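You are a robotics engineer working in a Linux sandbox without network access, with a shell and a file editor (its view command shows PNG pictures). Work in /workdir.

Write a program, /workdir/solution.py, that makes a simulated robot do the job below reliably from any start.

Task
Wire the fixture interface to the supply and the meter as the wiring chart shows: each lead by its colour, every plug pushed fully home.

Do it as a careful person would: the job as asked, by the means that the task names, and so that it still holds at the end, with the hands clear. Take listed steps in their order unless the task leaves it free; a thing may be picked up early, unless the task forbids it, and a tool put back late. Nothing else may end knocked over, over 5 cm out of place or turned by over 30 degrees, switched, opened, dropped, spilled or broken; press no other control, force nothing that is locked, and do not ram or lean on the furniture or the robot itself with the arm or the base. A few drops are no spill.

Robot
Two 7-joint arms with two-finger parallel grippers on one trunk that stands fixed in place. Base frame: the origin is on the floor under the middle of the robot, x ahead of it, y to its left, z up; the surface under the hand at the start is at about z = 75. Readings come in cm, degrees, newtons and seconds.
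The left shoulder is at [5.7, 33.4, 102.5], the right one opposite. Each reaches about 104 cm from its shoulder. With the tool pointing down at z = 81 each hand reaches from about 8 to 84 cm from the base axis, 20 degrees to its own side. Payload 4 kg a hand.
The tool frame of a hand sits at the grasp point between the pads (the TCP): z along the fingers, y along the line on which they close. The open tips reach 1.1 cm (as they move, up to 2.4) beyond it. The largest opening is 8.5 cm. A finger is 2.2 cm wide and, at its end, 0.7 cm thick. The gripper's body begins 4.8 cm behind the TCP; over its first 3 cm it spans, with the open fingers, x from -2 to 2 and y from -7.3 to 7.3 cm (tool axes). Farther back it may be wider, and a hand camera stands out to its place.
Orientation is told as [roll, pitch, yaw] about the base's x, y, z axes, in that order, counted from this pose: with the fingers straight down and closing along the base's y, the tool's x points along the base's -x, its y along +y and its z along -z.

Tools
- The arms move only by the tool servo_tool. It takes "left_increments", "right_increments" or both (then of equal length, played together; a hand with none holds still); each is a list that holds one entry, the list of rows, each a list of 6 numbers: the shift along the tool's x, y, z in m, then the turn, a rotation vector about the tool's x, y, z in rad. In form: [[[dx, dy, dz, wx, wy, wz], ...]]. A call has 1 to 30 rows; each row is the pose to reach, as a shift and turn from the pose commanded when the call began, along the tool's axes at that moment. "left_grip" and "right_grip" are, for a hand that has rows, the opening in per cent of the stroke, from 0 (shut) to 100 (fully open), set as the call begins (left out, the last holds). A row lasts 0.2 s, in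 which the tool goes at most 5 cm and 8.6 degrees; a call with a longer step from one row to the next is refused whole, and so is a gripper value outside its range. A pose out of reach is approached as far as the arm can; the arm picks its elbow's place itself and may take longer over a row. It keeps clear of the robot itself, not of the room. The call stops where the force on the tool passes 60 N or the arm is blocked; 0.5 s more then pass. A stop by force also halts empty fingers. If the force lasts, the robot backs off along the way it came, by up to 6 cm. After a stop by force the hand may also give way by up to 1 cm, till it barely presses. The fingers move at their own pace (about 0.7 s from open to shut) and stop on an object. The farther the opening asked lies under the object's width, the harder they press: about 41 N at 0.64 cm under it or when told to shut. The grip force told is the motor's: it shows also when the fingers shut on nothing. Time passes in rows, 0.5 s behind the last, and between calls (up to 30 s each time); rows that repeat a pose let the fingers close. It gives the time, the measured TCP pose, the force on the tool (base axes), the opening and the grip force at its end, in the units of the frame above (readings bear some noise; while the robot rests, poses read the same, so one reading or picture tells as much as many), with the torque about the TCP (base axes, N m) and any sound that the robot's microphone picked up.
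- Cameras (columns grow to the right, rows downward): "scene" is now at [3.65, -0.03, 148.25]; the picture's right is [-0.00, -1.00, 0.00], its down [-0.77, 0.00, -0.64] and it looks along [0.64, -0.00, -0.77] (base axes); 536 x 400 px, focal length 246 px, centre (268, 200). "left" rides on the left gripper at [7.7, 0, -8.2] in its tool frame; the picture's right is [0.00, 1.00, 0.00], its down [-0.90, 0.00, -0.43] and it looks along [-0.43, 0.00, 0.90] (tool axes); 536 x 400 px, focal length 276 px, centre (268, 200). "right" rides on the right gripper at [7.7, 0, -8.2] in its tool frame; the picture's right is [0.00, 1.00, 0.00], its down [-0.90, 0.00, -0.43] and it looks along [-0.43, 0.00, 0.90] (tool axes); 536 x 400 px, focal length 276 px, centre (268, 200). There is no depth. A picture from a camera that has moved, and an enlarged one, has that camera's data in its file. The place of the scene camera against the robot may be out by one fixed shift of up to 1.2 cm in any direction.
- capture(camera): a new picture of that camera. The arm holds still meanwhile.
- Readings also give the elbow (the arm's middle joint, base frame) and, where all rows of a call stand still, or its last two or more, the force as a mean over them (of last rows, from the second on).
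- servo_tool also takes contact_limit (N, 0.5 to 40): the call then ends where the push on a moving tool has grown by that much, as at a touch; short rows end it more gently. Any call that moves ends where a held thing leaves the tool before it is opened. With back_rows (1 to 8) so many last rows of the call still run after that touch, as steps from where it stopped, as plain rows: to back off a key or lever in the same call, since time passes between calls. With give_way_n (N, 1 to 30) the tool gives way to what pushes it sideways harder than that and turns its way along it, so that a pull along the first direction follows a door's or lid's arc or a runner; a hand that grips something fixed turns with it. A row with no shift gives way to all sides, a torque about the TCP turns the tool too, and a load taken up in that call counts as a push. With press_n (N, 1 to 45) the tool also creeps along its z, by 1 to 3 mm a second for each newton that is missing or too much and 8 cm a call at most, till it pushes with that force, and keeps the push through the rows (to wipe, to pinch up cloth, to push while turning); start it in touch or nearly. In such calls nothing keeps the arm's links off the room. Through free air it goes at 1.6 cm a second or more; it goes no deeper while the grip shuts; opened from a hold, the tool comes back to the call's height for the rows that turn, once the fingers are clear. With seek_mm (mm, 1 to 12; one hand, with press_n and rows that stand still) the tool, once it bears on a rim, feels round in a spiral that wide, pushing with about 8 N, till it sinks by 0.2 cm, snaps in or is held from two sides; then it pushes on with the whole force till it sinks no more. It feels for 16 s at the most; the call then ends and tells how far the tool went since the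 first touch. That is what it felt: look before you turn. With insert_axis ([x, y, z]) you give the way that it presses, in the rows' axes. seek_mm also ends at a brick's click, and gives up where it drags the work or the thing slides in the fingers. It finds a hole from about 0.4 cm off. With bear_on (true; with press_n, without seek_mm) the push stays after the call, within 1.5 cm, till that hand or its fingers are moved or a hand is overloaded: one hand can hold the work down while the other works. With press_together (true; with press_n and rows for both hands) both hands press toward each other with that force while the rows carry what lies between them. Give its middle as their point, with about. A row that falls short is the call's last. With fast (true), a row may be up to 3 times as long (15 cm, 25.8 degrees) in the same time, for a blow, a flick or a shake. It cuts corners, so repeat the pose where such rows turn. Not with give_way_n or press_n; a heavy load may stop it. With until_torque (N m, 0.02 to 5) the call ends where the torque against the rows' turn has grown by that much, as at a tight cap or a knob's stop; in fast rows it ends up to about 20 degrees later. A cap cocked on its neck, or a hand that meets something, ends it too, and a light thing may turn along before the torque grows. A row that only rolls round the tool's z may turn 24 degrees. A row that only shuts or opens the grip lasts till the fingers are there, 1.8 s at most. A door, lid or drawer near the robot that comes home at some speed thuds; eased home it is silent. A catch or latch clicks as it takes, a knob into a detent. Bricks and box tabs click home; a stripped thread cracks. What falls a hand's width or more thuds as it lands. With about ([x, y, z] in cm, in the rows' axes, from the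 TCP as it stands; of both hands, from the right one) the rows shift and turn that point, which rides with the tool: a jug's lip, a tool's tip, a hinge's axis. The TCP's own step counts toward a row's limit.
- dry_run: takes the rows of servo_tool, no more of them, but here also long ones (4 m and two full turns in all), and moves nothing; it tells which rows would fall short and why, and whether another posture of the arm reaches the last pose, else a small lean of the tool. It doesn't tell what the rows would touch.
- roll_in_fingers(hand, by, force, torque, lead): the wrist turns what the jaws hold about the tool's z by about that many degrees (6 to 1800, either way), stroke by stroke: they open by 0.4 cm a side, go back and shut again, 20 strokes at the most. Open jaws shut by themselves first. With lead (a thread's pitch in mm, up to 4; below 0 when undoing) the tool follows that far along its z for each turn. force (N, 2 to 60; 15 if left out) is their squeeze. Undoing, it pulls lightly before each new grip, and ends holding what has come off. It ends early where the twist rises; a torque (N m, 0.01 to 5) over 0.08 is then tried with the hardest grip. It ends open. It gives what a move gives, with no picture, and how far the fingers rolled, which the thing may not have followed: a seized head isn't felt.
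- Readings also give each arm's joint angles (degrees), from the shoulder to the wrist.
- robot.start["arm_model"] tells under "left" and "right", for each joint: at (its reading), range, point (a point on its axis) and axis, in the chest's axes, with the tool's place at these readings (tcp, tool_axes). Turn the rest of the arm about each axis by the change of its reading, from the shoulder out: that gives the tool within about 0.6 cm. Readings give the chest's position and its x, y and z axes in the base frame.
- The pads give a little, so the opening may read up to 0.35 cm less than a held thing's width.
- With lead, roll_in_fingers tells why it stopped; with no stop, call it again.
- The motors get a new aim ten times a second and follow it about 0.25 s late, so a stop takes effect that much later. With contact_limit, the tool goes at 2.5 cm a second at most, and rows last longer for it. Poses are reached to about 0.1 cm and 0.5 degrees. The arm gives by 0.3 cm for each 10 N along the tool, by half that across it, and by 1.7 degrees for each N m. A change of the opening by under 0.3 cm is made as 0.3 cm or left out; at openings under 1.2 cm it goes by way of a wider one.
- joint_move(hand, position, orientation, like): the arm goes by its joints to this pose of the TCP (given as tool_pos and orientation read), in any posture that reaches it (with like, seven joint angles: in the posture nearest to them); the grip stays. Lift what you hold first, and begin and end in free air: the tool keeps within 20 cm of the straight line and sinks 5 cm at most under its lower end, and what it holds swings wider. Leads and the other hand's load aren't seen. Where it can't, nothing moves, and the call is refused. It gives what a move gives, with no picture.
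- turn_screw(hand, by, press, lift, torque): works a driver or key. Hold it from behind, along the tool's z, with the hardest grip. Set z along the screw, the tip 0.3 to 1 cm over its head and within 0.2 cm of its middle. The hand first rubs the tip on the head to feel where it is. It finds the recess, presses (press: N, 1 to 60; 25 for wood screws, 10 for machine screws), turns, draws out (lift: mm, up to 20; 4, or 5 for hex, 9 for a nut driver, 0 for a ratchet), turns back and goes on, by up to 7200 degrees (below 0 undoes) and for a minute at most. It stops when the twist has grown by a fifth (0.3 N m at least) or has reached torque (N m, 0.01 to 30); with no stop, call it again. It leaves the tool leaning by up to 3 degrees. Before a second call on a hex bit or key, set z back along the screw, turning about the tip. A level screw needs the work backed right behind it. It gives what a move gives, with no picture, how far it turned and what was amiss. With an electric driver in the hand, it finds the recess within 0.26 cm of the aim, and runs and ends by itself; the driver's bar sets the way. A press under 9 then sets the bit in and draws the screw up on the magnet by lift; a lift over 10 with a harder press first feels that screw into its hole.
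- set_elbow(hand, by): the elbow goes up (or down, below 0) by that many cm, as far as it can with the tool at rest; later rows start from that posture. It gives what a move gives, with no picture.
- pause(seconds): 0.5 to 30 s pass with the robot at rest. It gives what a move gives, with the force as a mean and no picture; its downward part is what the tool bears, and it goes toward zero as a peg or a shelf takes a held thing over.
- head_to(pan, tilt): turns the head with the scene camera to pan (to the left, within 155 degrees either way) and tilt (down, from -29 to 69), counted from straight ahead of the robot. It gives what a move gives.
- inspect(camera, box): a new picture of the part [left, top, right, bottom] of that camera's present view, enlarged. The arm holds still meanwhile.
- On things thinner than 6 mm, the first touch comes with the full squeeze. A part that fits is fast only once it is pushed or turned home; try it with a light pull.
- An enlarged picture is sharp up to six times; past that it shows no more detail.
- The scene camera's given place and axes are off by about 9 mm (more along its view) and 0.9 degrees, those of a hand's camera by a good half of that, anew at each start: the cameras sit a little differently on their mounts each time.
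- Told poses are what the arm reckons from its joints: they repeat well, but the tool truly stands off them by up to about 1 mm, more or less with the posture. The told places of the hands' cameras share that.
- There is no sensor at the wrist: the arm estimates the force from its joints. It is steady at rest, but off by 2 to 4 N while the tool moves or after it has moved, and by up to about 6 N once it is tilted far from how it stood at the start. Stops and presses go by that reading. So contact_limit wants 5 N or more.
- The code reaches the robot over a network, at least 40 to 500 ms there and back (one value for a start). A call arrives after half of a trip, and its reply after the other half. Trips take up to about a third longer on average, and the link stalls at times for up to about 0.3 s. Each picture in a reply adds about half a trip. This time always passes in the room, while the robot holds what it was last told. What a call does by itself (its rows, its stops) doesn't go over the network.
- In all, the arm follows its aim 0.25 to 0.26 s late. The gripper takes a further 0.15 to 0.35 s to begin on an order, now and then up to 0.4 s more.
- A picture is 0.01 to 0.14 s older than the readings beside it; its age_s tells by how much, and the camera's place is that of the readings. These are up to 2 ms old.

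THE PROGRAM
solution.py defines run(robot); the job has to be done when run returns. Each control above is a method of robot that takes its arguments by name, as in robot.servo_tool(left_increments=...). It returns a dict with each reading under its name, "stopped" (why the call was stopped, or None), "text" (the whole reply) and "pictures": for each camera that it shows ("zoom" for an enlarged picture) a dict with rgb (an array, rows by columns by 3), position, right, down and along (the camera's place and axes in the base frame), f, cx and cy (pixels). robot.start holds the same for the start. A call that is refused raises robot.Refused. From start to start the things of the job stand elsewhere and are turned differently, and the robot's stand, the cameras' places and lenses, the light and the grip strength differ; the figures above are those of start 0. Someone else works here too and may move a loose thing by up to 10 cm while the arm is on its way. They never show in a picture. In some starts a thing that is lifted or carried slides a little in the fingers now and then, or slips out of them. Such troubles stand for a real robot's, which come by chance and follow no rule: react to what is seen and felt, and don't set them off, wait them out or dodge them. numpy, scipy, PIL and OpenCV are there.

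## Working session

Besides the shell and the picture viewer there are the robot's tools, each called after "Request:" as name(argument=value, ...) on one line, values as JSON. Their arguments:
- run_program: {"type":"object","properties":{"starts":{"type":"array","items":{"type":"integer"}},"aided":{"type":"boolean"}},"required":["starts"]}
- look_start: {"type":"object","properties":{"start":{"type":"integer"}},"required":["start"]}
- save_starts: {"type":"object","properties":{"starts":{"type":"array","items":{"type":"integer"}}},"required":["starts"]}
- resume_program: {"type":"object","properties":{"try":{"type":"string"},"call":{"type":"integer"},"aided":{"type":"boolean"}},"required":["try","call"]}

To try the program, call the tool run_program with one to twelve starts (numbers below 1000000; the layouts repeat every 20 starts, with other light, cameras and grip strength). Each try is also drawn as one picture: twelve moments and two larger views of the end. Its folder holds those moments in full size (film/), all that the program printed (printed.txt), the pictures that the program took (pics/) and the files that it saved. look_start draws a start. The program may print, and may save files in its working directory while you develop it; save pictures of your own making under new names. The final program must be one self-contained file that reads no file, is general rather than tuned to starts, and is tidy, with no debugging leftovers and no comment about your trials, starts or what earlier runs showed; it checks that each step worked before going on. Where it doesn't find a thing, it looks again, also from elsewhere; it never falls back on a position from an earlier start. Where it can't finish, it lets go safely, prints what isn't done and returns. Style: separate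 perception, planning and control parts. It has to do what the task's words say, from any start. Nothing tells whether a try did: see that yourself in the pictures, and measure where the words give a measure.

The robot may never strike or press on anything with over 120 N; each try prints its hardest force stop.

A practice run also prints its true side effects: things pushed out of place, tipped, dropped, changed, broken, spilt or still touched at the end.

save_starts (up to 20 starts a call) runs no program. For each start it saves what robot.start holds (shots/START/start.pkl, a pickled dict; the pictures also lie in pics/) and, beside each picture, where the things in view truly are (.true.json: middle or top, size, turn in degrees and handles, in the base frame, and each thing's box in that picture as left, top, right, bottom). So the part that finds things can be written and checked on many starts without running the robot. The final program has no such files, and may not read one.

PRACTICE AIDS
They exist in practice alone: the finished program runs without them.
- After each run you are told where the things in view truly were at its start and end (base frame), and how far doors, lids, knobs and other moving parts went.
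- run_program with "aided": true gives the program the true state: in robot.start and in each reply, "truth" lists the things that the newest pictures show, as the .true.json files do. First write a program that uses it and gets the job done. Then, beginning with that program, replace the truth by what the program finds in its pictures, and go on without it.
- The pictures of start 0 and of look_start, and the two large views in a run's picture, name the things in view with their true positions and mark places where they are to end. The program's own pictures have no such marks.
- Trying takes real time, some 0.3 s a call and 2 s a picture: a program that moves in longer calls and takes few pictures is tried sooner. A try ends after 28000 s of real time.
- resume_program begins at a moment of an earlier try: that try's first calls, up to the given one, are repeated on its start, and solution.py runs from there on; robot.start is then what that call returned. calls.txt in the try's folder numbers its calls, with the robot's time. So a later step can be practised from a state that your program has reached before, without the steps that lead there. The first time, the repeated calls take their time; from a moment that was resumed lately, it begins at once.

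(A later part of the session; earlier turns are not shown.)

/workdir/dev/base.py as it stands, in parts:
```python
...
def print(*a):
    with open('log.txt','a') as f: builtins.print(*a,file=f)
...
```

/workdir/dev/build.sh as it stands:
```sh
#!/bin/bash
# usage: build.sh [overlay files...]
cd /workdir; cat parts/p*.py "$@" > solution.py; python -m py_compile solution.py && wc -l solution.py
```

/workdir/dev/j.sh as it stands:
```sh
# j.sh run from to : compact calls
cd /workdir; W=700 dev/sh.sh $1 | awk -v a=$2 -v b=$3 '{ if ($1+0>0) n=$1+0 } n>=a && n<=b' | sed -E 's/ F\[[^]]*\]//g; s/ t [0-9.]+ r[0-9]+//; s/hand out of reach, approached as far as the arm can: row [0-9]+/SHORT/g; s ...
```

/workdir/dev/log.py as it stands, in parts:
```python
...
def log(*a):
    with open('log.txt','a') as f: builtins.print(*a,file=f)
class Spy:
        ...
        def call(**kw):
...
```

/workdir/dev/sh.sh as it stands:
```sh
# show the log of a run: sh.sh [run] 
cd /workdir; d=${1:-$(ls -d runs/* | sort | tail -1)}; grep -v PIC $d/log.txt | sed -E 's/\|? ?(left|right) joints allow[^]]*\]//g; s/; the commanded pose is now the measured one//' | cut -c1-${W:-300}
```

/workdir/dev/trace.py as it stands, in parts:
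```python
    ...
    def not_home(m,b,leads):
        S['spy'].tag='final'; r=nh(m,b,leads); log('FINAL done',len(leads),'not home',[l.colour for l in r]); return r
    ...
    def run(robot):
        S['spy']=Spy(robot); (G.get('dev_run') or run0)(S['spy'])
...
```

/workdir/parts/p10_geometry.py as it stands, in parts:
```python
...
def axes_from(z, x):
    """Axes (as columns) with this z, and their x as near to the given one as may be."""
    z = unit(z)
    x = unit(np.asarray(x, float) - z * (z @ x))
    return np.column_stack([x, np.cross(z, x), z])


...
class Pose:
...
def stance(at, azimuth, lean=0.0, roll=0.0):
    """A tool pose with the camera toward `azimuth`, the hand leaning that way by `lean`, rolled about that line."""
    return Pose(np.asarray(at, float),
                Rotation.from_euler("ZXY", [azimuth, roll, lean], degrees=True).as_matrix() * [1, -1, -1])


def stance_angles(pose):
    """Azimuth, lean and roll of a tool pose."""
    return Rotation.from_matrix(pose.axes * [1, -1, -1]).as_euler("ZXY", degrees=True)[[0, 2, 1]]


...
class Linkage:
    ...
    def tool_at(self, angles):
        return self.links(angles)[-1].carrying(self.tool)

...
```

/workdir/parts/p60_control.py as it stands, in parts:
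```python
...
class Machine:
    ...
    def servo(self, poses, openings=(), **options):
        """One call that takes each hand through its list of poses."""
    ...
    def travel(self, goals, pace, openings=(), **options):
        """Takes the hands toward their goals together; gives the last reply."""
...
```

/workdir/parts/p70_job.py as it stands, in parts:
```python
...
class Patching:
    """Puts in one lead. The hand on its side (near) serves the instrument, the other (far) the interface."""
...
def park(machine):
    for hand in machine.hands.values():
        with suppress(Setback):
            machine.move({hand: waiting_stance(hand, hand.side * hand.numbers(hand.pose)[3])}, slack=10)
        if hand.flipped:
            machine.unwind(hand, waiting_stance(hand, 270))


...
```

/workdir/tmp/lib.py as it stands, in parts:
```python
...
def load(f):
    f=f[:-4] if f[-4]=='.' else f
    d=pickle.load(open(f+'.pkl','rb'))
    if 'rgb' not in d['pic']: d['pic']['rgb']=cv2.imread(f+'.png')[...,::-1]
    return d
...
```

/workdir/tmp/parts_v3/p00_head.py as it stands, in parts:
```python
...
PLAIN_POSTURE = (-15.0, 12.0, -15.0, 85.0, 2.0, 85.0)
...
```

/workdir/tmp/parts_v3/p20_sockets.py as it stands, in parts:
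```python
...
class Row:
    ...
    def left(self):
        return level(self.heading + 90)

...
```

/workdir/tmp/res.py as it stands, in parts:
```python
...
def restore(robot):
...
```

```bash
cd /workdir && dev/j.sh runs/033_start24 0 40; python dev/mkres.py runs/032_start32 159; dev/j.sh runs/032_start32 150 166
```

```text
>> black measure_hold left
1 servo  L [55.63,29.28,96.93] [0.0,-38.0,-89.9] w1.27/30 J[-3,36,22,84,-47,84,-50] R [47.16,20.38,100.4] [0.3,-37.8,-0.3] w1.33/30 J[70,41,6,66,34,60,99] 
   FIT find_held black q0.83 [55.66 27.47 95.34] tilt 14.0 az 89 
   HOLD left [-0.48 -0.02  2.29] slant 52.0 w 1.27 ready True
>> black measure_hold right
4 servo  L [55.45,29.58,99.85] [0.5,-52.0,-90.6] w1.27/30 J[-12,40,18,81,-54,94,-46] R [47.1,20.38,96.71] [-0.3,-37.8,0.0] w1.33/29 J[70,43,6,69,36,57,96] 
   FIT find_held black q0.87 [48.31 20.3  95.13] tilt 0.3 az -179 
   HOLD right [-0.02 -0.08  1.95] slant 37.7 w 1.33 ready True
>> black plug_in
>> black come_over_sockets
7 servo  L [61.49,7.86,97.47] [0.0,-51.9,-90.1] w1.27/30 J[8,43,13,79,-64,76,-60] R [45.38,10.87,98.09] [-0.1,-37.8,-0.1] w1.33/30 J[71,30,9,90,39,48,92] 
   TRACK supply same 1/4 [-0.02 -0.03] min 0.95 false [0.77]
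   TRACK interface same 8/10 [ 0.01 -0.02] min 0.93 false [0.79 0.77]
10 servo {'contact_limit': 20} L [61.44,8.0,85.25] [0.0,-51.9,-90.1] w1.27/29 J[7,54,11,83,-69,69,-46] R [45.33,10.86,85.66] [-0.2,-37.8,-0.1] w1.33/30 J[75,42,16,98,46,32,76] 
11 servo {'contact_limit': 20} L [61.58,4.88,84.6] [0.1,-51.9,-90.1] w1.27/30 J[9,54,10,82,-71,66,-48] R [48.42,10.92,85.05] [0.5,-37.8,-0.4] w1.33/30 J[71,43,15,95,47,31,78] 
12 servo {'contact_limit': 20} L [61.48,4.91,84.24] [0.0,-51.9,-90.1] w1.27/30 J[9,55,10,83,-71,66,-47] R [48.41,10.85,84.71] [-0.1,-37.8,-0.1] w1.33/30 J[71,44,15,95,47,31,78] 
   AIMERR [ 0.02 -0.02  0.03] [-0.05 -0.    0.03]
>> black push_home right
13 servo {'press_n': 24.0, 'seek_mm': 6, 'about': [1.674561937583465, -0.05202795432256358, 4.145162187208554]} R [48.27,10.86,82.66] [0.3,-38.7,-0.4] w1.33/30 J[73,46,18,96,49,27,73] | the right tool went since the firs
>> black push_home left
14 servo {'press_n': 24.0, 'seek_mm': 6, 'about': [1.7043803135402258, 0.013785474193323141, 4.000864183684908]} L [61.49,5.0,82.21] [0.9,-53.1,-91.0] w1.27/30 J[8,57,8,83,-72,65,-44] | the left tool went since the first
15 servo {'right_grip': 27.1, 'left_grip': 27.1} L [61.49,5.01,82.2] [0.9,-53.1,-91.0] w2.27/0 J[8,57,9,83,-72,65,-44] R [48.27,10.86,82.66] [0.3,-38.7,-0.4] w2.27/0 J[73,46,18,96,49,27,73] 
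16 servo  L [61.57,10.01,83.68] [0.9,-53.0,-91.0] w2.27/0 J[3,56,10,83,-69,69,-43] R [43.3,10.86,84.16] [0.3,-38.7,-0.4] w2.27/0 J[79,43,18,100,49,30,69] 
>> black see_protrusion right
   FIT find_seated black q0.75 [49.57 10.77 80.95] tilt 0.1 az 179 
   PROUD right -0.14
>> black see_protrusion left
   FIT find_seated black q0.73 [61.5   2.78 81.11] tilt 0.4 az 86 
   PROUD left 0.02
19 servo  L [61.51,12.98,99.72] [1.0,-53.0,-91.1] w2.27/0 J[2,42,13,77,-62,82,-59] R [40.27,10.86,100.17] [0.4,-38.6,-0.5] w2.27/0 J[78,26,11,93,40,52,87] 
RESULT True
20 servo  L [43.98,38.0,110.07] [0.0,0.0,-90.5] w2.27/0 J[16,9,29,86,-4,84,-76]
21 servo  R [44.01,-38.06,110.07] [0.1,-0.1,-0.2] w2.27/0 J[-46,15,-50,84,11,85,175]
   FIT find_seated black q0.89 [49.55 10.86 80.93] tilt 3.4 az 7 
   FIT find_seated black q0.73 [61.55  2.8  81.07] tilt 0.8 az -2 
FINAL done 1 not home []
NOTHOME []
runs/032_start32/155_red_pickup_left.pkl []
150 servo {'left_grip': 30.6} L [42.61,22.44,95.51] [-0.1,51.9,114.7] w2.61/0 J[-19,19,5,132,-70,58,146]
151 servo  L [42.7,22.37,86.53] [-0.1,51.9,114.6] w2.61/0 J[-20,35,3,136,-84,54,170]
   FIT find_resting red q0.93 [43.35 20.99 75.63] tilt 90.0 az -65 
153 servo  L [42.71,22.51,79.95] [0.0,52.0,114.6] w2.61/0 J[-63,71,-58,134,-42,-3,139]
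154 set_e {'hand': 'left', 'by': 14.8} L [42.69,22.5,79.97] [0.0,52.0,114.7] w2.61/0 J[-56,61,-45,134,79,-13,15] left SHORT
   FIT find_resting red q0.86 [43.33 20.96 75.63] tilt 90.0 az -65 
156 servo {'contact_limit': 12} L [42.68,22.44,77.58] [0.0,52.0,114.6] w2.61/0 J[-52,63,-39,134,74,-17,23]
157 servo {'left_grip': 0.0} L [42.68,22.46,77.55] [0.0,52.0,114.6] w1.29/36 J[-52,63,-39,134,74,-17,23]
158 servo  L [42.64,22.4,85.47] [-0.2,52.0,114.7] w1.29/36 J[-59,51,-50,135,102,-14,-15]
159 set_e {'hand': 'left', 'by': 7.8} L [42.69,22.43,85.52] [-0.2,52.0,114.7] w1.29/36 J[-34,38,-14,136,94,-43,-8] 
   HOLD left [-0.46 -0.02  2.4 ] slant 38.0 w 1.29 ready True
>> red hoist left 
160 servo  L [42.66,22.41,110.8] [-0.1,15.0,115.1] w1.29/36 J[11,2,5,94,166,-75,-118]
161 servo  L [53.21,23.04,110.59] [0.0,2.9,-150.4] w1.33/36 J[50,55,113,69,119,-117,-175] left SHORT (row 21: joint 6, 7 at its end; short by 0.6 cm and 5.0 degrees) 
162 set_e {'hand': 'left', 'by': 16.8} L [53.19,23.06,110.61] [0.0,2.9,-150.4] w1.33/36 J[50,55,113,69,119,-117,-175] left SHORT
163 servo  L [53.21,23.16,110.52] [0.0,2.9,-149.9] w1.33/36 J[50,55,113,69,119,-117,-175] left SHORT (row 2: joint 6, 7 at its end; short by 0.6 cm and 5.0 degrees) 
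164 set_e {'hand': 'left', 'by': 16.8} L [53.21,23.15,110.52] [0.0,2.9,-149.9] w1.33/36 J[50,55,113,69,119,-117,-175] left SHORT
SETBACK hoist the left hand can't get to where it was sent
>> red regroup
165 servo {'right_grip': 30.6} R [44.06,-24.97,110.0] [-0.1,0.1,-20.0] w2.57/0 J[21,10,12,85,-2,84,150]
166 joint {'hand': 'right'} R [43.98,-25.05,109.98] [-0.1,0.3,-20.0] w2.61/0 J[-5,11,-21,84,4,85,144] 
>> red hoist left 
```

```bash
cd /workdir && ls runs/032_start32 | grep -E '^[0-9]+.*pkl' | sed -n '40,70p' | tr '\n' ' '; cat dev/j.sh
```

```text
115_orange_watchhanging_right.pkl 117_orange_watchhanging_right.pkl 119_orange_watchhanging_right.pkl 121_orange_catch_right.pkl 126_orange_measurehold_right.pkl 127_orange_measurehold_left.pkl 130_orange_measurehold_left.pkl 131_orange_measurehold_right.pkl 133_orange_comeoversockets_left.pkl 134_orange_comeoversockets_right.pkl 143_orange_seeprotrusion_right.pkl 144_orange_seeprotrusion_left.pkl 148_red_search_scene.pkl 152_red_pickup_left.pkl 155_red_pickup_left.pkl 213_red_search_scene.pkl 214_red_search_scene.pkl 218_red_pickup_left.pkl 220_red_pickup_left.pkl 276_red_search_scene.pkl 277_red_search_scene.pkl 294_red_pickup_left.pkl 296_red_pickup_left.pkl 358_red_search_scene.pkl 359_red_search_scene.pkl 376_red_pickup_left.pkl 378_red_pickup_left.pkl 471_yellow_search_scene.pkl 476_yellow_pickup_left.pkl 478_yellow_pickup_left.pkl 489_yellow_watchhanging_right.pkl # j.sh run from to : compact calls
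cd /workdir; W=700 dev/sh.sh $1 | awk -v a=$2 -v b=$3 '{ if ($1+0>0) n=$1+0 } n>=a && n<=b' | sed -E 's/ F\[[^]]*\]//g; s/ t [0-9.]+ r[0-9]+//; s/hand out of reach, approached as far as the arm can: row [0-9]+/SHORT/g; s/ \(1 is at the shoulder\)//g; s/ cpu .*//' | cut -c1-${W:-220}
```

```bash
cd /workdir && python dev/mkres.py runs/032_start32 159 && cat > dev/e9.py <<'E'
def dev_run(robot):
    m,b,leads=restore(robot); done=[leads[c] for c in('black','orange')]; p=Patching(m,b,leads['red'],done)
    m.left.hold=Pose(np.array([-.46,-.02,2.4]),axes_from([np.sin(.663),0,np.cos(.663)],[0,1,0]))
    log('RESULT',p.run()); done.append(leads['red']); park(m)
    log('NOTHOME',not_home(m,b,done))
E
dev/build.sh dev/log.py tmp/res.py dev/e9.py dev/trace.py
```

```text
runs/032_start32/155_red_pickup_left.pkl []
1736 solution.py
```

Request:
resume_program(try="032_start32", call=159)

```text
start 32: the program ran to its end; ended at 988 s after 425 calls; force stops 0; side effects: none; picture: runs/034_start32/film.png
truly, at the start (base frame, cm): yellow patch lead middle [62.6, 28.8, 75.3]; yellow patch plug middle [62.0, 19.9, 75.6], turned -170.0 degrees; yellow patch plug middle [66.1, 20.6, 75.6], turned -170.0 degrees; red patch lead middle [41.8, 29.5, 75.3]; red patch plug middle [43.5, 20.8, 75.6], turned -156.0 degrees; red patch plug middle [47.3, 22.5, 75.6], turned -156.0 degrees; orange patch lead middle [72.7, 27.8, 75.3]; orange patch plug middle [70.7, 19.1, 75.6], turned -179.0 degrees; orange patch plug middle [74.9, 19.2, 75.6], turned -179.0 degrees; black patch lead middle [54.3, 25.8, 75.3]; black patch plug middle [53.9, 16.9, 75.6], turned -169.0 degrees; black patch plug middle [58.0, 17.7, 75.6], turned -169.0 degrees; blue patch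 lead middle [62.9, -38.7, 75.3]; blue patch plug middle [61.5, -29.9, 75.6], turned -5.0 degrees; blue patch plug middle [65.7, -30.2, 75.6], turned -5.0 degrees; green patch lead middle [46.1, -36.1, 75.3]
truly, at the end (base frame, cm): yellow patch lead middle [62.6, 28.8, 75.3]; yellow patch plug middle [62.0, 19.9, 75.6], turned -170.0 degrees; yellow patch plug middle [66.1, 20.6, 75.6], turned -170.0 degrees; red patch lead middle [57.1, 17.3, 75.5]; red patch plug middle [52.0, 19.5, 75.6], turned -112.0 degrees; red patch plug middle [59.6, 29.1, 75.9], turned 175.0 degrees; orange patch lead middle [61.5, -3.4, 87.3]; orange patch plug middle [65.2, 3.1, 80.9], turned -7.0 degrees; orange patch plug middle [54.5, -4.3, 80.9], turned 90.0 degrees; black patch lead middle [59.1, 2.2, 88.8]; black patch plug middle [54.5, 5.9, 80.9], turned 180.0 degrees; black patch plug middle [64.8, -0.3, 80.9], turned -8.0 degrees; blue patch lead middle [62.9, -38.7, 75.3]; blue patch plug middle [61.5, -29.9, 75.6], turned -5.0 degrees; blue patch plug middle [65.7, -30.2, 75.6], turned -5.0 degrees; green patch lead middle [46.1, -36.1, 75.3]
red lead: the left hand can't get to where it was sent
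red lead: the left hand can't get to where it was sent
red lead: the left hand can't get to where it was sent
red lead: the left hand can't get to where it was sent
red lead: the left hand can't get to where it was sent
red lead: the left hand can't get to where it was sent
red lead: the left hand can't get to where it was sent
red lead: the left hand can't get to where it was sent
red lead: the left hand can't get to where it was sent
red lead: the left hand can't get to where it was sent
red lead: the left hand can't get to where it was sent
red lead: the left hand can't get to where it was sent
red lead: the left hand can't get to where it was sent
red lead: the left hand can't get to where it was sent
red lead: the left hand can't get to where it was sent
red lead: the left hand can't get to where it was sent
red lead: the left hand can't get to where it was sent
red lead: the left hand can't get to where it was sent
```

```bash
cd /workdir && W=260 dev/j.sh runs/034_start32 0 40
```

```text
>> red catch right
>> red hoist left 
1 servo  L [42.62,22.48,110.77] [-0.1,15.0,115.0] w1.29/35 J[11,2,5,94,166,-75,-117]
2 joint {'hand': 'left'} L [59.82,13.42,123.36] [-33.8,47.5,96.6] w1.29/36 J[8,4,4,92,133,-44,-93] 
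3 joint {'hand': 'left'} L [71.45,23.45,135.74] [-73.3,58.0,89.8] w1.29/36 J[3,6,1,90,99,-11,-67] 
4 REFUSED joint_move it found no way there; nothing moved
5 REFUSED joint_move it found no way there; nothing moved
6 REFUSED joint_move it found no way there; nothing moved
7 servo  L [60.61,23.22,118.9] [-11.3,26.1,-158.3] w1.33/36 J[47,63,138,55,103,-117,-175] left SHORT (row 16: joint 6, 7 at its end; short by 1.2 cm and 6.0 degrees) 
8 set_e {'hand': 'left', 'by': 20.7} L [60.6,23.24,118.9] [-11.0,26.0,-158.1] w1.33/36 J[47,63,138,55,103,-117,-175] left SHORT
9 servo  L [60.31,23.41,118.56] [-10.7,25.4,-157.4] w1.33/36 J[47,63,138,56,103,-117,-175] left SHORT (row 2: joint 6, 7 at its end; short by 0.9 cm and 5.0 degrees) 
10 set_e {'hand': 'left', 'by': 20.8} L [60.3,23.41,118.57] [-10.7,25.4,-157.4] w1.29/36 J[47,63,138,56,103,-117,-175] left SHORT
SETBACK hoist the left hand can't get to where it was sent
SETBACK catch the left hand can't get to where it was sent
>> red regroup
11 servo {'right_grip': 30.6} R [44.08,-24.98,110.02] [-0.1,0.1,-20.0] w2.57/0 J[21,10,12,85,-2,84,150]
12 joint {'hand': 'right'} R [43.97,-25.01,110.0] [0.0,0.2,-19.9] w2.61/0 J[-4,11,-20,84,3,85,144] 
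13 servo  L [60.3,23.41,118.57] [-10.7,25.4,-157.4] w1.29/36 J[47,63,138,56,103,-117,-175]
14 joint {'hand': 'left'} L [80.81,30.76,124.57] [-3.5,54.3,172.0] w1.29/36 J[35,51,104,61,86,-75,-138] 
15 joint {'hand': 'left'} L [86.97,47.83,135.49] [-55.2,85.5,132.2] w1.29/36 J[21,40,71,67,65,-34,-100] 
16 REFUSED joint_move it found no way there; nothing moved
17 REFUSED joint_move it found no way there; nothing moved
18 REFUSED joint_move it found no way there; nothing moved
>> red catch right
>> red hoist left 
19 servo  L [73.91,45.46,110.67] [0.0,15.1,-172.5] w1.29/35 J[2,52,72,26,117,-101,-163]
20 set_e {'hand': 'left', 'by': 4.6} L [73.92,45.5,110.76] [-0.1,15.3,-172.5] w1.29/36 J[-4,47,28,25,155,-94,-170] 
21 joint {'hand': 'left'} L [87.46,36.12,126.17] [6.4,60.1,165.5] w1.29/36 J[-6,40,21,37,123,-58,-135] 
22 joint {'hand': 'left'} L [89.63,43.08,143.42] [-144.2,85.8,31.0] w1.29/36 J[-8,33,11,49,93,-22,-99] 
23 REFUSED joint_move it found no way there; nothing moved
24 REFUSED joint_move it found no way there; nothing moved
25 REFUSED joint_move it found no way there; nothing moved
26 servo  L [70.42,31.97,125.01] [-1.6,40.9,-155.0] w1.29/36 J[38,58,133,53,93,-100,-175] left SHORT (row 13: joint 7 at its end; short by 0.4 cm and 1.0 degrees) 
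27 set_e {'hand': 'left', 'by': 18.1} L [70.45,31.98,124.99] [-1.5,40.9,-155.1] w1.29/36 J[37,58,133,53,93,-100,-175] left SHORT
28 servo  L [70.09,31.6,124.5] [-2.1,40.0,-155.5] w1.29/36 J[36,60,137,53,90,-104,-175] left SHORT (row 2: joint 7 at its end; short by 1.6 cm and 4.0 degrees) 
29 set_e {'hand': 'left', 'by': 19.1} L [70.08,31.6,124.54] [-2.1,40.0,-155.5] w1.29/36 J[37,59,135,53,92,-102,-175] left SHORT
SETBACK hoist the left hand can't get to where it was sent
SETBACK catch the left hand can't get to where it was sent
>> red regroup
30 servo {'right_grip': 30.7} R [43.98,-24.99,110.0] [0.1,-0.2,-19.9] w2.61/0 J[-4,11,-20,84,4,84,144]
31 joint {'hand': 'right'} R [43.98,-24.99,110.0] [0.1,-0.2,-19.9] w2.61/0 J[-4,11,-20,84,4,84,144] 
32 servo  L [70.09,31.61,124.53] [-2.1,40.0,-155.5] w1.29/36 J[37,59,135,53,92,-102,-175]
33 joint {'hand': 'left'} L [83.8,40.51,134.36] [3.8,71.4,-173.9] w1.29/36 J[27,48,101,60,77,-62,-137] 
34 joint {'hand': 'left'} L [83.5,58.82,141.42] [148.6,83.8,-12.3] w1.29/35 J[15,38,69,66,56,-25,-98] 
35 REFUSED joint_move it found no way there; nothing moved
36 REFUSED joint_move it found no way there; nothing moved
37 REFUSED joint_move it found no way there; nothing moved
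>> red catch right
>> red hoist left 
38 servo  L [71.51,54.74,110.74] [0.4,15.2,-160.6] w1.29/36 J[-5,52,70,26,119,-100,-167]
39 set_e {'hand': 'left', 'by': 4.5} L [71.56,54.78,110.75] [0.4,15.2,-160.6] w1.29/36 J[-9,49,42,25,144,-95,-172] left SHORT
40 joint {'hand': 'left'} L [86.86,47.32,126.61] [10.0,60.8,178.4] w1.29/36 J[-10,41,31,36,115,-59,-136] 
```

```bash
cd /workdir && grep -nE "joint|REFUSED" runs/032_start32/log.txt | cut -c1-230 | sed -E 's/ F\[[^]]*\]//g' | sed -n '1,400p' | grep -v "'right'" | awk 'NR<=60' | cut -c1-170 | tail -45; grep -m3 DRY runs/032_start32/log.txt | cut -c1-600
```

```text
33:33 servo t 57.9 r32  R [58.67,-14.86,96.75] [-0.3,29.6,-95.3] w8.5/0 J[-3,34,-10,82,-26,61,91] right joints allow a turn about the tool's z of: [290.0, -150.0]
35:35 servo t 62.7 r35  R [57.9,-11.49,97.39] [-0.3,17.9,149.8] w8.5/0 J[55,34,41,81,-9,59,-47] right joints allow a turn about the tool's z of: [160.0, -260.0]
38:38 servo t 67.7 r38  R [58.97,-15.17,95.92] [-0.2,-10.1,89.8] w8.5/0 J[26,36,24,74,-25,72,-88] right joints allow a turn about the tool's z of: [100.0, -320.0]
40:40 servo t 69.9 r39  R [58.98,-27.32,92.47] [0.0,-29.9,90.0] w8.5/0 J[-1,39,16,81,-41,73,-58] right joints allow a turn about the tool's z of: [130.0, -310.0]
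42:42 servo t 72.8 r41  R [44.08,-38.02,110.05] [0.0,0.0,90.0] w8.5/0 J[13,9,26,86,-4,84,-77] right joints allow a turn about the tool's z of: [100.0, -260.0]
43:43 servo t 78.8 r43  R [44.07,-38.04,109.99] [-0.2,-0.1,-90.1] w8.5/0 J[-3,9,4,85,0,84,98] right joints allow a turn about the tool's z of: [280.0, -80.0]
47:45 servo t 82.5 r45  R [44.02,-24.98,109.99] [0.2,-0.1,-20.0] w8.5/0 J[3,10,-10,85,1,84,146] right joints allow a turn about the tool's z of: [330.0, -30.0]
55:48 servo t 86.9 r49 {'left_grip': 30.6} L [57.66,19.53,95.55] [0.2,51.8,102.8] w2.65/0 J[-15,36,-4,97,-58,62,125] left joints allow a turn about the tool's z of: [150.
56:49 servo t 88.7 r49  L [57.64,19.37,86.6] [-0.7,52.0,101.5] w2.65/0 J[-17,46,-7,100,-62,55,138] left joints allow a turn about the tool's z of: [140.0, -320.0]
59:51 servo t 90.6 r51  L [57.67,19.57,79.98] [0.1,52.0,100.8] w2.65/0 J[-17,54,-6,98,-64,53,145] left joints allow a turn about the tool's z of: [130.0, -320.0]
62:53 servo t 93.0 r52 {'contact_limit': 12} L [57.66,19.54,77.54] [0.1,52.0,100.8] w2.65/0 J[-17,57,-7,98,-65,51,148] left joints allow a turn about the tool's z of: [13
63:54 servo t 94.8 r53 {'left_grip': 0.0} L [57.65,19.55,77.55] [0.1,52.0,100.8] w1.29/36 J[-17,57,-7,98,-65,51,148] left joints allow a turn about the tool's z of: [130.
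64:55 servo t 97.0 r55  L [57.77,19.45,85.64] [-0.7,52.1,100.2] w1.29/36 J[-16,47,-6,99,-62,56,139] left joints allow a turn about the tool's z of: [140.0, -320.0]
67:56 servo t 100.2 r58  L [57.71,19.47,110.71] [0.0,15.0,100.8] w1.29/36 J[12,27,11,62,-19,87,76] left joints allow a turn about the tool's z of: [110.0, -270.0]
68:57 servo t 106.4 r65  L [55.53,23.13,110.71] [-0.2,0.0,-130.3] w1.33/36 J[31,29,39,60,-18,95,-47] left joints allow a turn about the tool's z of: [240.0, -150.0]
72:59 servo t 110.8 r69 {'right_grip': 45.9} R [37.34,6.69,102.62] [0.0,-24.6,39.8] w3.86/0 J[33,15,-28,100,21,44,148] right joints allow a turn about the tool's z of: [3
73:60 servo t 112.6 r70 {'right_grip': 45.9} R [43.59,11.86,99.69] [0.1,-25.1,40.3] w3.86/0 J[35,26,-25,90,26,43,148] right joints allow a turn about the tool's z of: [36
92:73 servo t 124.7 r82  R [44.55,18.2,86.79] [-0.2,-39.9,5.0] w3.86/0 J[80,46,19,88,38,35,85] right joints allow a turn about the tool's z of: [100.0, -100.0]
97:75 servo t 127.0 r83  R [51.1,18.34,87.27] [0.3,-40.4,4.7] w3.86/0 J[72,48,17,81,38,34,92] right joints allow a turn about the tool's z of: [340.0, -100.0]
98:76 servo t 128.8 r85 {'right_grip': 0.0} R [51.09,18.34,87.28] [0.3,-40.4,4.7] w1.29/36 J[72,48,17,81,38,34,92] right joints allow a turn about the tool's z of: [340.0
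99:77 servo t 130.6 r87  R [51.02,18.35,92.35] [0.3,-40.5,4.6] w1.29/36 J[72,44,16,79,36,39,97] right joints allow a turn about the tool's z of: [340.0, -90.0]
102:78 servo t 133.9 r90  L [55.9,24.2,96.85] [0.6,-38.2,-97.4] w1.33/36 J[2,38,23,81,-48,85,-49] R [47.38,15.48,100.32] [-0.3,-37.9,0.2] w1.29/36 J[72,35,13,77,32,54,100
108:81 servo t 136.5 r94  L [55.79,24.39,100.51] [0.0,-38.3,-97.5] w1.33/36 J[2,36,23,77,-47,90,-53] R [47.4,15.31,96.64] [-0.4,-37.9,0.2] w1.29/36 J[73,37,13,80,34,49,97
115:84 servo t 140.3 r99  L [65.29,4.47,98.12] [0.0,-38.3,-97.5] w1.33/36 J[17,50,20,54,-54,85,-76] R [49.84,5.98,98.09] [0.4,-35.6,-0.6] w1.29/36 J[65,28,14,93,33,41,103
120:87 servo t 146.9 r107 {'contact_limit': 20} L [65.31,4.58,85.94] [-0.1,-38.3,-97.0] w1.33/36 J[16,57,17,63,-56,73,-65] R [50.0,5.93,85.72] [-0.1,-35.6,-0.2] w1.29/36 
121:88 servo t 149.2 r110 {'contact_limit': 20} L [64.88,1.57,85.3] [0.2,-37.9,-97.6] w1.33/36 J[19,57,18,63,-58,71,-66] R [52.95,5.89,85.03] [-0.2,-35.6,-0.2] w1.29/36 J
122:89 servo t 150.4 r111 {'contact_limit': 20} L [64.99,1.55,84.82] [0.2,-38.4,-97.6] w1.33/36 J[19,58,18,63,-58,71,-66] R [52.93,5.95,84.71] [-0.1,-35.1,0.2] w1.29/36 J
125:90 servo t 155.1 r117 {'press_n': 24.0, 'seek_mm': 6, 'about': [1.2430163214973093, -0.114395246831406, 4.441109099510429]} R [52.95,5.88,82.69] [0.2,-35.3,-0.3] w1.2
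127:91 servo t 158.9 r121 {'press_n': 24.0, 'seek_mm': 6, 'about': [1.2154117750058087, 0.06189331594232775, 4.615493420444107]} L [65.03,1.62,82.79] [0.7,-39.1,-98.1] w1
128:92 servo t 160.3 r122 {'right_grip': 27.1, 'left_grip': 27.1} L [65.02,1.62,82.78] [0.7,-39.1,-98.1] w2.26/0 J[18,59,17,64,-59,69,-63] R [52.95,5.88,82.69] [0.2,-35.3
129:93 servo t 162.5 r123  L [65.74,6.55,84.29] [0.7,-39.1,-98.1] w2.26/0 J[14,58,17,64,-57,73,-61] R [47.98,5.85,84.19] [0.2,-35.4,-0.3] w2.26/0 J[73,41,22,104,41,22,84]
138:96 servo t 165.5 r125  L [66.08,9.56,100.27] [0.7,-39.1,-98.1] w2.26/0 J[11,49,20,52,-53,89,-74] R [44.97,5.92,100.22] [0.2,-35.3,-0.3] w2.26/0 J[71,23,14,96,33,46,99
140:97 servo t 168.6 r126  L [43.97,38.05,110.05] [0.3,-0.1,-97.7] w2.26/0 J[20,9,35,87,-5,84,-67] R [44.03,-25.02,109.92] [0.1,0.1,-20.1] w2.26/0 J[30,10,22,85,-4,84,152
141:98 servo t 174.4 r127  L [43.98,38.03,110.02] [-0.1,-0.3,90.2] w2.26/0 J[5,9,16,86,-2,84,100] R [44.02,-25.02,109.97] [0.0,0.0,-20.1] w2.26/0 J[30,10,22,85,-4,84,152]
149:101 servo t 178.1 r129 {'left_grip': 30.6} L [70.58,20.85,95.54] [0.0,52.3,90.5] w2.61/0 J[-10,58,0,50,-51,86,111] left joints allow a turn about the tool's z of: [70
150:102 servo t 179.9 r130  L [70.71,21.0,86.53] [0.1,52.2,91.0] w2.61/0 J[-10,64,1,54,-53,80,119] left joints allow a turn about the tool's z of: [60.0, -300.0]
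153:104 servo t 181.8 r131  L [70.67,21.06,80.08] [0.1,51.6,90.9] w2.61/0 J[-10,69,0,54,-52,76,123] left joints allow a turn about the tool's z of: [90.0, -300.0]
156:106 servo t 184.0 r132 {'contact_limit': 12} L [70.61,21.0,77.55] [-0.7,52.1,90.8] w2.61/0 J[-11,72,0,55,-53,74,125] left joints allow a turn about the tool's z of: [
157:107 servo t 185.7 r133 {'left_grip': 0.0} L [70.63,21.01,77.57] [-0.6,52.1,90.8] w1.33/36 J[-11,72,0,55,-53,74,125] left joints allow a turn about the tool's z of: [9
158:108 servo t 187.7 r135  L [70.76,21.06,85.61] [-0.1,52.1,90.8] w1.33/36 J[-10,65,0,54,-52,79,119] left joints allow a turn about the tool's z of: [60.0, -300.0]
161:109 servo t 191.1 r138  L [66.96,21.2,110.77] [-0.1,14.7,91.4] w1.33/36 J[7,47,15,25,-27,107,83] left joints allow a turn about the tool's z of: [90.0, -260.0]
162:110 servo t 197.8 r144  L [55.61,23.11,110.72] [0.1,0.2,-130.3] w1.29/36 J[37,31,52,61,-24,97,-42] left joints allow a turn about the tool's z of: [240.0, -150.0]
166:112 servo t 202.6 r149 {'right_grip': 45.9} R [37.43,6.65,102.56] [-0.4,-25.1,40.1] w3.86/0 J[56,12,1,101,9,41,158] right joints allow a turn about the tool's z of: [
167:113 servo t 204.4 r150 {'right_grip': 45.9} R [43.56,11.92,99.68] [0.0,-24.8,40.0] w3.86/0 J[52,24,0,90,7,41,162] right joints allow a turn about the tool's z of: [33
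177:120 servo t 211.0 r156  R [44.19,16.0,87.26] [-0.1,-40.1,25.1] w3.86/0 J[86,41,35,104,18,7,121] right joints allow a turn about the tool's z of: [140.0, -100.0]
47 DRY {'stopped': None, 'every row is in reach': ''} every row is in reach
100 DRY {'stopped': None, 'every row is in reach': ''} every row is in reach
149 DRY {'stopped': None, 'every row is in reach': ''} every row is in reach
```

```bash
cd /workdir && grep -E "^[0-9]+ (joint|REFUSED)" runs/032_start32/log.txt | sed -E 's/ F\[[^]]*\]//g; s/(left|right) joints allow.*//' | grep -v "'right'" | cut -c1-170 | head -40; W=200 dev/j.sh runs/032_start32 196 216; python - <<'E'
import pickle,numpy as np
np.set_printoptions(suppress=True,precision=2)
s=pickle.load(open('/workdir/shots/0/start.pkl','rb'))
m=s['arm_model']['left']
for k,v in m.items(): print(k,np.array(v))
E
```

```text
1 joint t 2.0 r0 {'hand': 'left'} L [43.95,38.01,110.05] [0.0,0.3,49.9] w8.5/0 J[-17,10,-12,85,1,84,135] 
204 REFUSED joint_move it found no way there; nothing moved
267 REFUSED joint_move it found no way there; nothing moved
349 REFUSED joint_move it found no way there; nothing moved
196 joint {'hand': 'right'} R [44.0,-24.99,110.03] [0.1,-0.2,-20.0] w2.61/0 J[-5,11,-21,84,4,84,144] 
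>> red lay_down
197 servo  R [44.02,-38.08,109.95] [-0.1,0.3,-20.0] w2.61/0 J[-19,10,-14,85,2,84,164]
>> red hoist left 
198 servo  L [52.33,24.53,109.68] [1.4,4.6,-143.9] w1.29/36 J[51,57,118,76,117,-116,-175] left SHORT (row 2: joint 6, 7 at its end; short by 0.4 cm and 4.0 degrees) 
199 set_e {'hand': 'left', 'by': 19.0} L [52.34,24.52,109.66] [1.4,4.6,-143.9] w1.29/36 J[51,57,118,76,117,-116,-175] left SHORT
200 servo  L [52.21,24.64,109.63] [1.7,5.1,-142.9] w1.29/36 J[51,58,119,77,117,-117,-175] left SHORT (row 2: joint 6, 7 at its end; short by 0.5 cm and 4.0 degrees) 
201 set_e {'hand': 'left', 'by': 19.6} L [52.22,24.66,109.62] [1.6,5.1,-142.9] w1.29/36 J[51,58,119,77,117,-117,-175] left SHORT
202 servo  L [43.56,2.56,110.68] [0.2,0.2,89.9] w1.33/36 J[76,38,81,66,140,-103,-97]
203 set_e {'hand': 'left', 'by': 7.2} L [43.63,2.68,110.72] [0.2,0.2,89.9] w1.33/35 J[54,24,27,65,168,-92,-119] 
204 REFUSED joint_move it found no way there; nothing moved
205 pause {'seconds': 3} 
206 servo  L [43.66,2.51,101.68] [-0.2,0.2,89.9] w1.33/36 J[56,26,27,80,167,-76,-118]
207 servo  L [43.56,-7.93,91.62] [0.2,51.9,89.9] w1.29/36 J[22,34,-1,112,96,-46,-44]
208 servo {'contact_limit': 20} L [43.61,-12.42,79.71] [0.2,51.9,90.3] w1.29/36 J[26,51,-3,109,77,-42,-22]
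209 servo {'contact_limit': 12} L [43.73,-12.45,77.72] [-0.4,52.3,89.7] w1.29/36 J[26,54,-3,109,74,-43,-18]
210 servo {'left_grip': 30.6} L [43.73,-12.45,77.72] [-0.4,52.2,89.7] w2.61/0 J[26,54,-3,109,74,-43,-18]
211 servo  L [43.66,-12.4,99.72] [-0.4,52.2,89.7] w2.61/0 J[28,27,-1,104,106,-45,-64]
>> red pick_up
212 servo  L [44.22,38.04,110.04] [0.1,0.1,89.9] w2.61/0 J[12,10,25,86,175,-84,-77] R [44.03,-25.03,110.03] [0.0,-0.2,-20.0] w2.61/0 J[-5,11,-21,84,4,84,143] 
>> red search
   FIT find_lying red q0.94 [41.04  5.72 75.63] tilt 90.0 az 88 
   FIT find_lying red q0.02 [64.07 43.15 75.63] tilt 90.3 az 164 
   FIT find_lying red q0.00 [87.81 13.06 75.63] tilt 89.0 az -25 
   FIT find_lying red q0.94 [41.02  5.73 75.63] tilt 90.0 az 89 
   FIT find_lying red q0.93 [ 44.29 -13.74  75.63] tilt 90.1 az -96 
   FIT find_lying red q0.35 [40.08 -6.5  75.63] tilt 90.0 az -113 
215 DRY {'stopped': None, 'every row is in reach': ''} every row is in reach
216 servo {'left_grip': 30.6} L [44.14,-12.22,95.75] [-9.0,45.6,77.7] w2.61/0 J[28,30,-3,102,113,-40,-61]
at [-34.8   24.13 -64.93  79.69  21.85  89.47 151.81]
range [[-175.  175.]
 [-126.  126.]
 [-175.  175.]
 [   2.  145.]
 [-175.  175.]
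 [-117.  117.]
 [-175.  175.]]
point [[  6.    33.   -12.84]
 [  5.69  33.44   0.  ]
 [ 12.39  38.87  19.2 ]
 [ 19.18  43.26  38.64]
 [ 37.26  32.88  38.72]
 [ 46.59  27.86  38.65]
 [ 46.63  27.86  21.9 ]]
axis [[ 0.    0.   -1.  ]
 [-0.57  0.82  0.  ]
 [ 0.34  0.23  0.91]
 [ 0.44  0.82 -0.37]
 [ 0.88 -0.47 -0.01]
 [ 0.47  0.88  0.  ]
 [ 0.    0.   -1.  ]]
slides [False False False False False False False]
tcp [46.67 27.87  7.7 ]
tool_axes [[-1.  0. -0.]
 [ 0.  1.  0.]
 [ 0.  0. -1.]]
```

```bash
cd /workdir && head -8 runs/034_start32/calls.txt | cut -c1-200; sed -n '158,170p' runs/034_start32/calls.txt | cut -c1-200; cat > dev/e9.py <<'E'
def dev_run(robot):
    m,b,leads=restore(robot); h=m.left
    def jm(angles,like=True):
        pose=h.linkage.tool_at(np.array(angles,float))
        o=Rotation.from_matrix(pose.axes*[-1,1,-1]).as_euler('xyz',degrees=True)
        log('TRY',angles,pose.at,o)
        with suppress(Setback): m.call('joint_move',hand='left',position=pose.at.tolist(),orientation=o.tolist(),**({'like':list(map(float,angles))} if like else {}))
    m.call('pause',seconds=.5); log(h.angles)
    a=h.angles.copy()
    m.travel({h:stance([42.6,22.4,110.7],stance_angles(h.pose)[0],-15)},.6)
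    jm([8,4,4,92,133,-44,-93]); jm([3,6,1,90,99,-11,-67])
    jm([3,6,1,90,99,-3,-67]); jm([3,6,1,90,99,4,-67]); jm([3,6,1,90,99,12,-67]); jm([3,6,1,90,99,30,-67]);  jm([3,6,1,90,99,30,-67],False)
    if h.flipped:
        way=[h.linkage.tool_at(a) for a in np.linspace(h.angles,np.r_[h.angles[:5],40,h.angles[6]],14)[1:]]
        m.servo({h:way})
    jm([*PLAIN_POSTURE,7])
E
dev/build.sh dev/log.py tmp/res.py dev/e9.py dev/trace.py
```

```text
1 2.0 s joint_move
2 3.3 s servo_tool
3 7.0 s joint_move
4 8.2 s servo_tool
5 9.4 s head_to
6 9.5 s capture
7 9.7 s inspect
8 10.1 s inspect
158 286.1 s servo_tool
159 288.2 s set_elbow
160 288.4 s capture
161 288.6 s capture
162 288.8 s capture
163 292.4 s servo_tool
164 294.9 s joint_move
165 297.7 s joint_move
166 303.5 s servo_tool
167 304.4 s set_elbow
168 305.4 s servo_tool
169 306.4 s set_elbow
170 307.6 s servo_tool
1747 solution.py
```

Request:
resume_program(try="032_start32", call=159)

```text
start 32: the program ran to its end; ended at 311 s after 13 calls; force stops 0; side effects: patch red a is still touched; picture: runs/035_start32/film.png
truly, at the start (base frame, cm): yellow patch lead middle [62.6, 28.8, 75.3]; yellow patch plug middle [62.0, 19.9, 75.6], turned -170.0 degrees; yellow patch plug middle [66.1, 20.6, 75.6], turned -170.0 degrees; red patch lead middle [41.8, 29.5, 75.3]; red patch plug middle [43.5, 20.8, 75.6], turned -156.0 degrees; red patch plug middle [47.3, 22.5, 75.6], turned -156.0 degrees; orange patch lead middle [72.7, 27.8, 75.3]; orange patch plug middle [70.7, 19.1, 75.6], turned -179.0 degrees; orange patch plug middle [74.9, 19.2, 75.6], turned -179.0 degrees; black patch lead middle [54.3, 25.8, 75.3]; black patch plug middle [53.9, 16.9, 75.6], turned -169.0 degrees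; black patch plug middle [58.0, 17.7, 75.6], turned -169.0 degrees; blue patch lead middle [62.9, -38.7, 75.3]; blue patch plug middle [61.5, -29.9, 75.6], turned -5.0 degrees; blue patch plug middle [65.7, -30.2, 75.6], turned -5.0 degrees; green patch lead middle [46.1, -36.1, 75.3]
truly, at the end (base frame, cm): yellow patch lead middle [62.6, 28.8, 75.3]; yellow patch plug middle [62.0, 19.9, 75.6], turned -170.0 degrees; yellow patch plug middle [66.1, 20.6, 75.6], turned -170.0 degrees; red patch lead middle [38.6, 35.1, 99.2]; red patch plug middle [44.1, 34.4, 106.5], turned -97.0 degrees; red patch plug middle [38.3, 37.1, 84.6], turned 60.0 degrees; orange patch lead middle [61.5, -3.4, 87.3]; orange patch plug middle [65.2, 3.1, 80.9], turned -7.0 degrees; orange patch plug middle [54.5, -4.3, 80.9], turned 90.0 degrees; black patch lead middle [59.1, 2.2, 88.8]; black patch plug middle [54.5, 5.9, 80.9], turned 180.0 degrees; black patch plug middle [64.8, -0.3, 80.9], turned -8.0 degrees; blue patch lead middle [62.9, -38.7, 75.3]; blue patch plug middle [61.5, -29.9, 75.6], turned -5.0 degrees; blue patch plug middle [65.7, -30.2, 75.6], turned -5.0 degrees; green patch lead middle [46.1, -36.1, 75.3]
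```

```bash
cd /workdir && sed -E 's/ F\[[^]]*\]//g; s/(left|right) joints allow.*//' runs/035_start32/log.txt | cut -c1-200
```

```text
1 pause t 290.0 r1 {'seconds': 0.5} 
[-34.4  38.8 -14.2 136.2  94.4 -43.2  -8.2]
2 servo t 293.6 r4  L [42.56,22.41,110.8] [0.0,15.3,115.1] w1.29/36 J[10,2,5,94,166,-75,-117] 
TRY [8, 4, 4, 92, 133, -44, -93] [ 59.65  13.3  124.17] [-34.67  48.15  95.92]
3 joint t 296.1 r7 {'hand': 'left'} L [59.67,13.29,124.14] [-35.0,48.4,95.7] w1.29/36 J[8,3,4,92,132,-43,-92] 
TRY [3, 6, 1, 90, 99, -11, -67] [ 71.56  24.72 136.91] [-75.36  58.36  89.59]
4 joint t 299.1 r9 {'hand': 'left'} L [71.52,24.73,136.89] [-75.5,58.3,89.5] w1.29/36 J[3,6,1,90,98,-11,-66] 
TRY [3, 6, 1, 90, 99, -3, -67] [ 72.3   28.93 137.53] [-77.86  57.64  95.32]
5 joint t 300.3 r10 {'hand': 'left'} L [72.31,28.98,137.49] [-77.9,57.7,95.3] w1.29/35 J[3,6,1,90,96,-3,-64] 
TRY [3, 6, 1, 90, 99, 4, -67] [ 72.46  32.65 138.13] [-80.11  57.11 100.3 ]
6 joint t 301.5 r11 {'hand': 'left'} L [72.44,32.68,138.14] [-80.1,56.9,100.2] w1.29/35 J[3,6,2,89,97,3,-65] 
TRY [3, 6, 1, 90, 99, 12, -67] [ 72.08  36.89 138.86] [-82.74  56.65 105.95]
7 joint t 302.7 r12 {'hand': 'left'} L [72.09,36.9,138.86] [-82.8,56.8,105.9] w1.29/35 J[3,6,2,90,99,11,-67] 
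TRY [3, 6, 1, 90, 99, 30, -67] [ 69.09  45.93 140.65] [-88.79  56.13 118.6 ]
8 joint t 304.6 r14 {'hand': 'left'} L [69.08,45.96,140.67] [-88.8,56.3,118.5] w1.29/36 J[4,5,3,90,98,29,-67] 
TRY [3, 6, 1, 90, 99, 30, -67] [ 69.09  45.93 140.65] [-88.79  56.13 118.6 ]
9 joint t 305.4 r15 {'hand': 'left'} L [69.1,45.94,140.65] [-88.7,56.3,118.5] w1.29/36 J[4,5,3,90,98,29,-67] 
TRY [-15.0, 12.0, -15.0, 85.0, 2.0, 85.0, 7] [ 44.53  34.46 109.18] [  1.29  -1.45 173.05]
10 joint t 311.3 r21 {'hand': 'left'} L [44.53,34.41,109.13] [1.5,-1.6,172.9] w1.29/36 J[-13,12,-12,84,1,85,7] 
```

```bash
cd /workdir && ls shots/0 shots/0/pics; python - <<'E'
import json,glob
f=glob.glob('/workdir/shots/0/pics/*scene*.true.json')[0]
t=json.load(open(f)); print(type(t),len(t)); 
for x in (t if isinstance(t,list) else t['things']): print(x)
E
ls tmp/*.py; grep -l ranked_picks tmp/*.py dev/*.py
```

```text
shots/0:
pics
start.pkl

shots/0/pics:
000_left.json
000_left.png
000_left.true.json
000_right.json
000_right.png
000_right.true.json
000_scene.json
000_scene.png
000_scene.true.json
<class 'dict'> 2
{'name': 'yellow patch lead', 'centre': [71.4, 40.5, 75.3], 'corners': [[70.8, 45.4, 75.2], [68.1, 34.7, 75.6], [72.2, 33.9, 75.6], [74.0, 44.6, 75.2]], 'top_z': 75.6, 'box': [149, 178, 178, 189]}
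{'name': 'yellow patch plug', 'centre': [67.6, 32.4, 75.6], 'size': [1.3, 1.3, 5.0], 'yaw': 169.0, 'tilt': 90, 'foot_top_z': [75.0, 76.3], 'box': [173, 187, 186, 192]}
{'name': 'yellow patch plug', 'centre': [71.8, 31.6, 75.6], 'size': [1.3, 1.3, 5.0], 'yaw': 169.0, 'tilt': 90, 'foot_top_z': [75.0, 76.3], 'box': [178, 180, 188, 185]}
{'name': 'red patch lead', 'centre': [50.2, 37.8, 75.3], 'corners': [[49.0, 42.6, 75.2], [47.7, 31.6, 75.6], [51.9, 31.4, 75.6], [52.3, 42.1, 75.2]], 'top_z': 75.6, 'box': [138, 221, 172, 234]}
{'name': 'red patch plug', 'centre': [47.6, 29.2, 75.6], 'size': [1.3, 1.3, 5.0], 'yaw': 177.0, 'tilt': 90, 'foot_top_z': [75.0, 76.3], 'box': [168, 231, 183, 237]}
{'name': 'red patch plug', 'centre': [51.8, 29.0, 75.6], 'size': [1.3, 1.3, 5.0], 'yaw': 177.0, 'tilt': 90, 'foot_top_z': [75.0, 76.3], 'box': [172, 221, 186, 226]}
{'name': 'orange patch lead', 'centre': [77.1, 39.1, 75.3], 'corners': [[78.6, 43.7, 75.2], [75.2, 43.7, 75.2], [75.4, 32.7, 75.6], [79.6, 33.0, 75.6]], 'top_z': 75.6, 'box': [155, 168, 184, 178]}
{'name': 'orange patch plug', 'centre': [75.6, 30.3, 75.6], 'size': [1.3, 1.3, 5.0], 'yaw': -176.0, 'tilt': 90, 'foot_top_z': [75.0, 76.3], 'box': [183, 173, 195, 178]}
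{'name': 'orange patch plug', 'centre': [79.8, 30.6, 75.6], 'size': [1.3, 1.3, 5.0], 'yaw': -176.0, 'tilt': 90, 'foot_top_z': [75.0, 76.3], 'box': [184, 166, 196, 171]}
{'name': 'black patch lead', 'centre': [57.0, 37.7, 75.3], 'corners': [[56.3, 42.7, 75.2], [53.6, 41.3, 75.2], [57.3, 31.1, 75.6], [61.3, 32.6, 75.6]], 'top_z': 75.6, 'box': [143, 202, 177, 221]}
{'name': 'black patch plug', 'centre': [58.2, 28.9, 75.6], 'size': [1.3, 1.3, 5.0], 'yaw': -159.0, 'tilt': 90, 'foot_top_z': [75.0, 76.3], 'box': [177, 206, 190, 212]}
{'name': 'black patch plug', 'centre': [62.1, 30.4, 75.6], 'size': [1.3, 1.3, 5.0], 'yaw': -159.0, 'tilt': 90, 'foot_top_z': [75.0, 76.3], 'box': [175, 198, 188, 204]}
{'name': 'blue patch lead', 'centre': [70.7, -29.2, 75.3], 'corners': [[71.9, -22.6, 75.6], [67.8, -23.2, 75.6], [70.1, -34.3, 75.2], [72.8, -33.8, 75.2]], 'top_z': 75.6, 'box': [318, 180, 348, 191]}
{'name': 'blue patch plug', 'centre': [67.5, -20.8, 75.6], 'size': [1.3, 1.3, 5.0], 'yaw': 7.0, 'tilt': 90, 'foot_top_z': [75.0, 76.3], 'box': [309, 188, 321, 193]}
{'name': 'blue patch plug', 'centre': [71.6, -20.3, 75.6], 'size': [1.3, 1.3, 5.0], 'yaw': 7.0, 'tilt': 90, 'foot_top_z': [75.0, 76.3], 'box': [306, 181, 318, 185]}
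{'name': 'green patch lead', 'centre': [49.1, -32.2, 75.4], 'corners': [[48.0, -25.4, 75.7], [46.7, -36.7, 75.2], [49.9, -37.3, 75.4], [52.3, -26.7, 75.7]], 'top_z': 75.7, 'box': [335, 222, 370, 238]}
tmp/c.py
tmp/col.py
tmp/ed.py
tmp/f1.py
tmp/f2.py
tmp/g.py
tmp/k.py
tmp/lib.py
tmp/mont.py
tmp/p.py
tmp/p1.py
tmp/p2.py
tmp/p3.py
tmp/p4.py
tmp/res.py
tmp/t1.py
tmp/t10.py
tmp/t11.py
tmp/t12.py
tmp/t2.py
tmp/t3.py
tmp/t4.py
tmp/t5.py
tmp/t6.py
tmp/t7.py
tmp/t8.py
tmp/t9.py
tmp/p3.py
dev/trace.py
```

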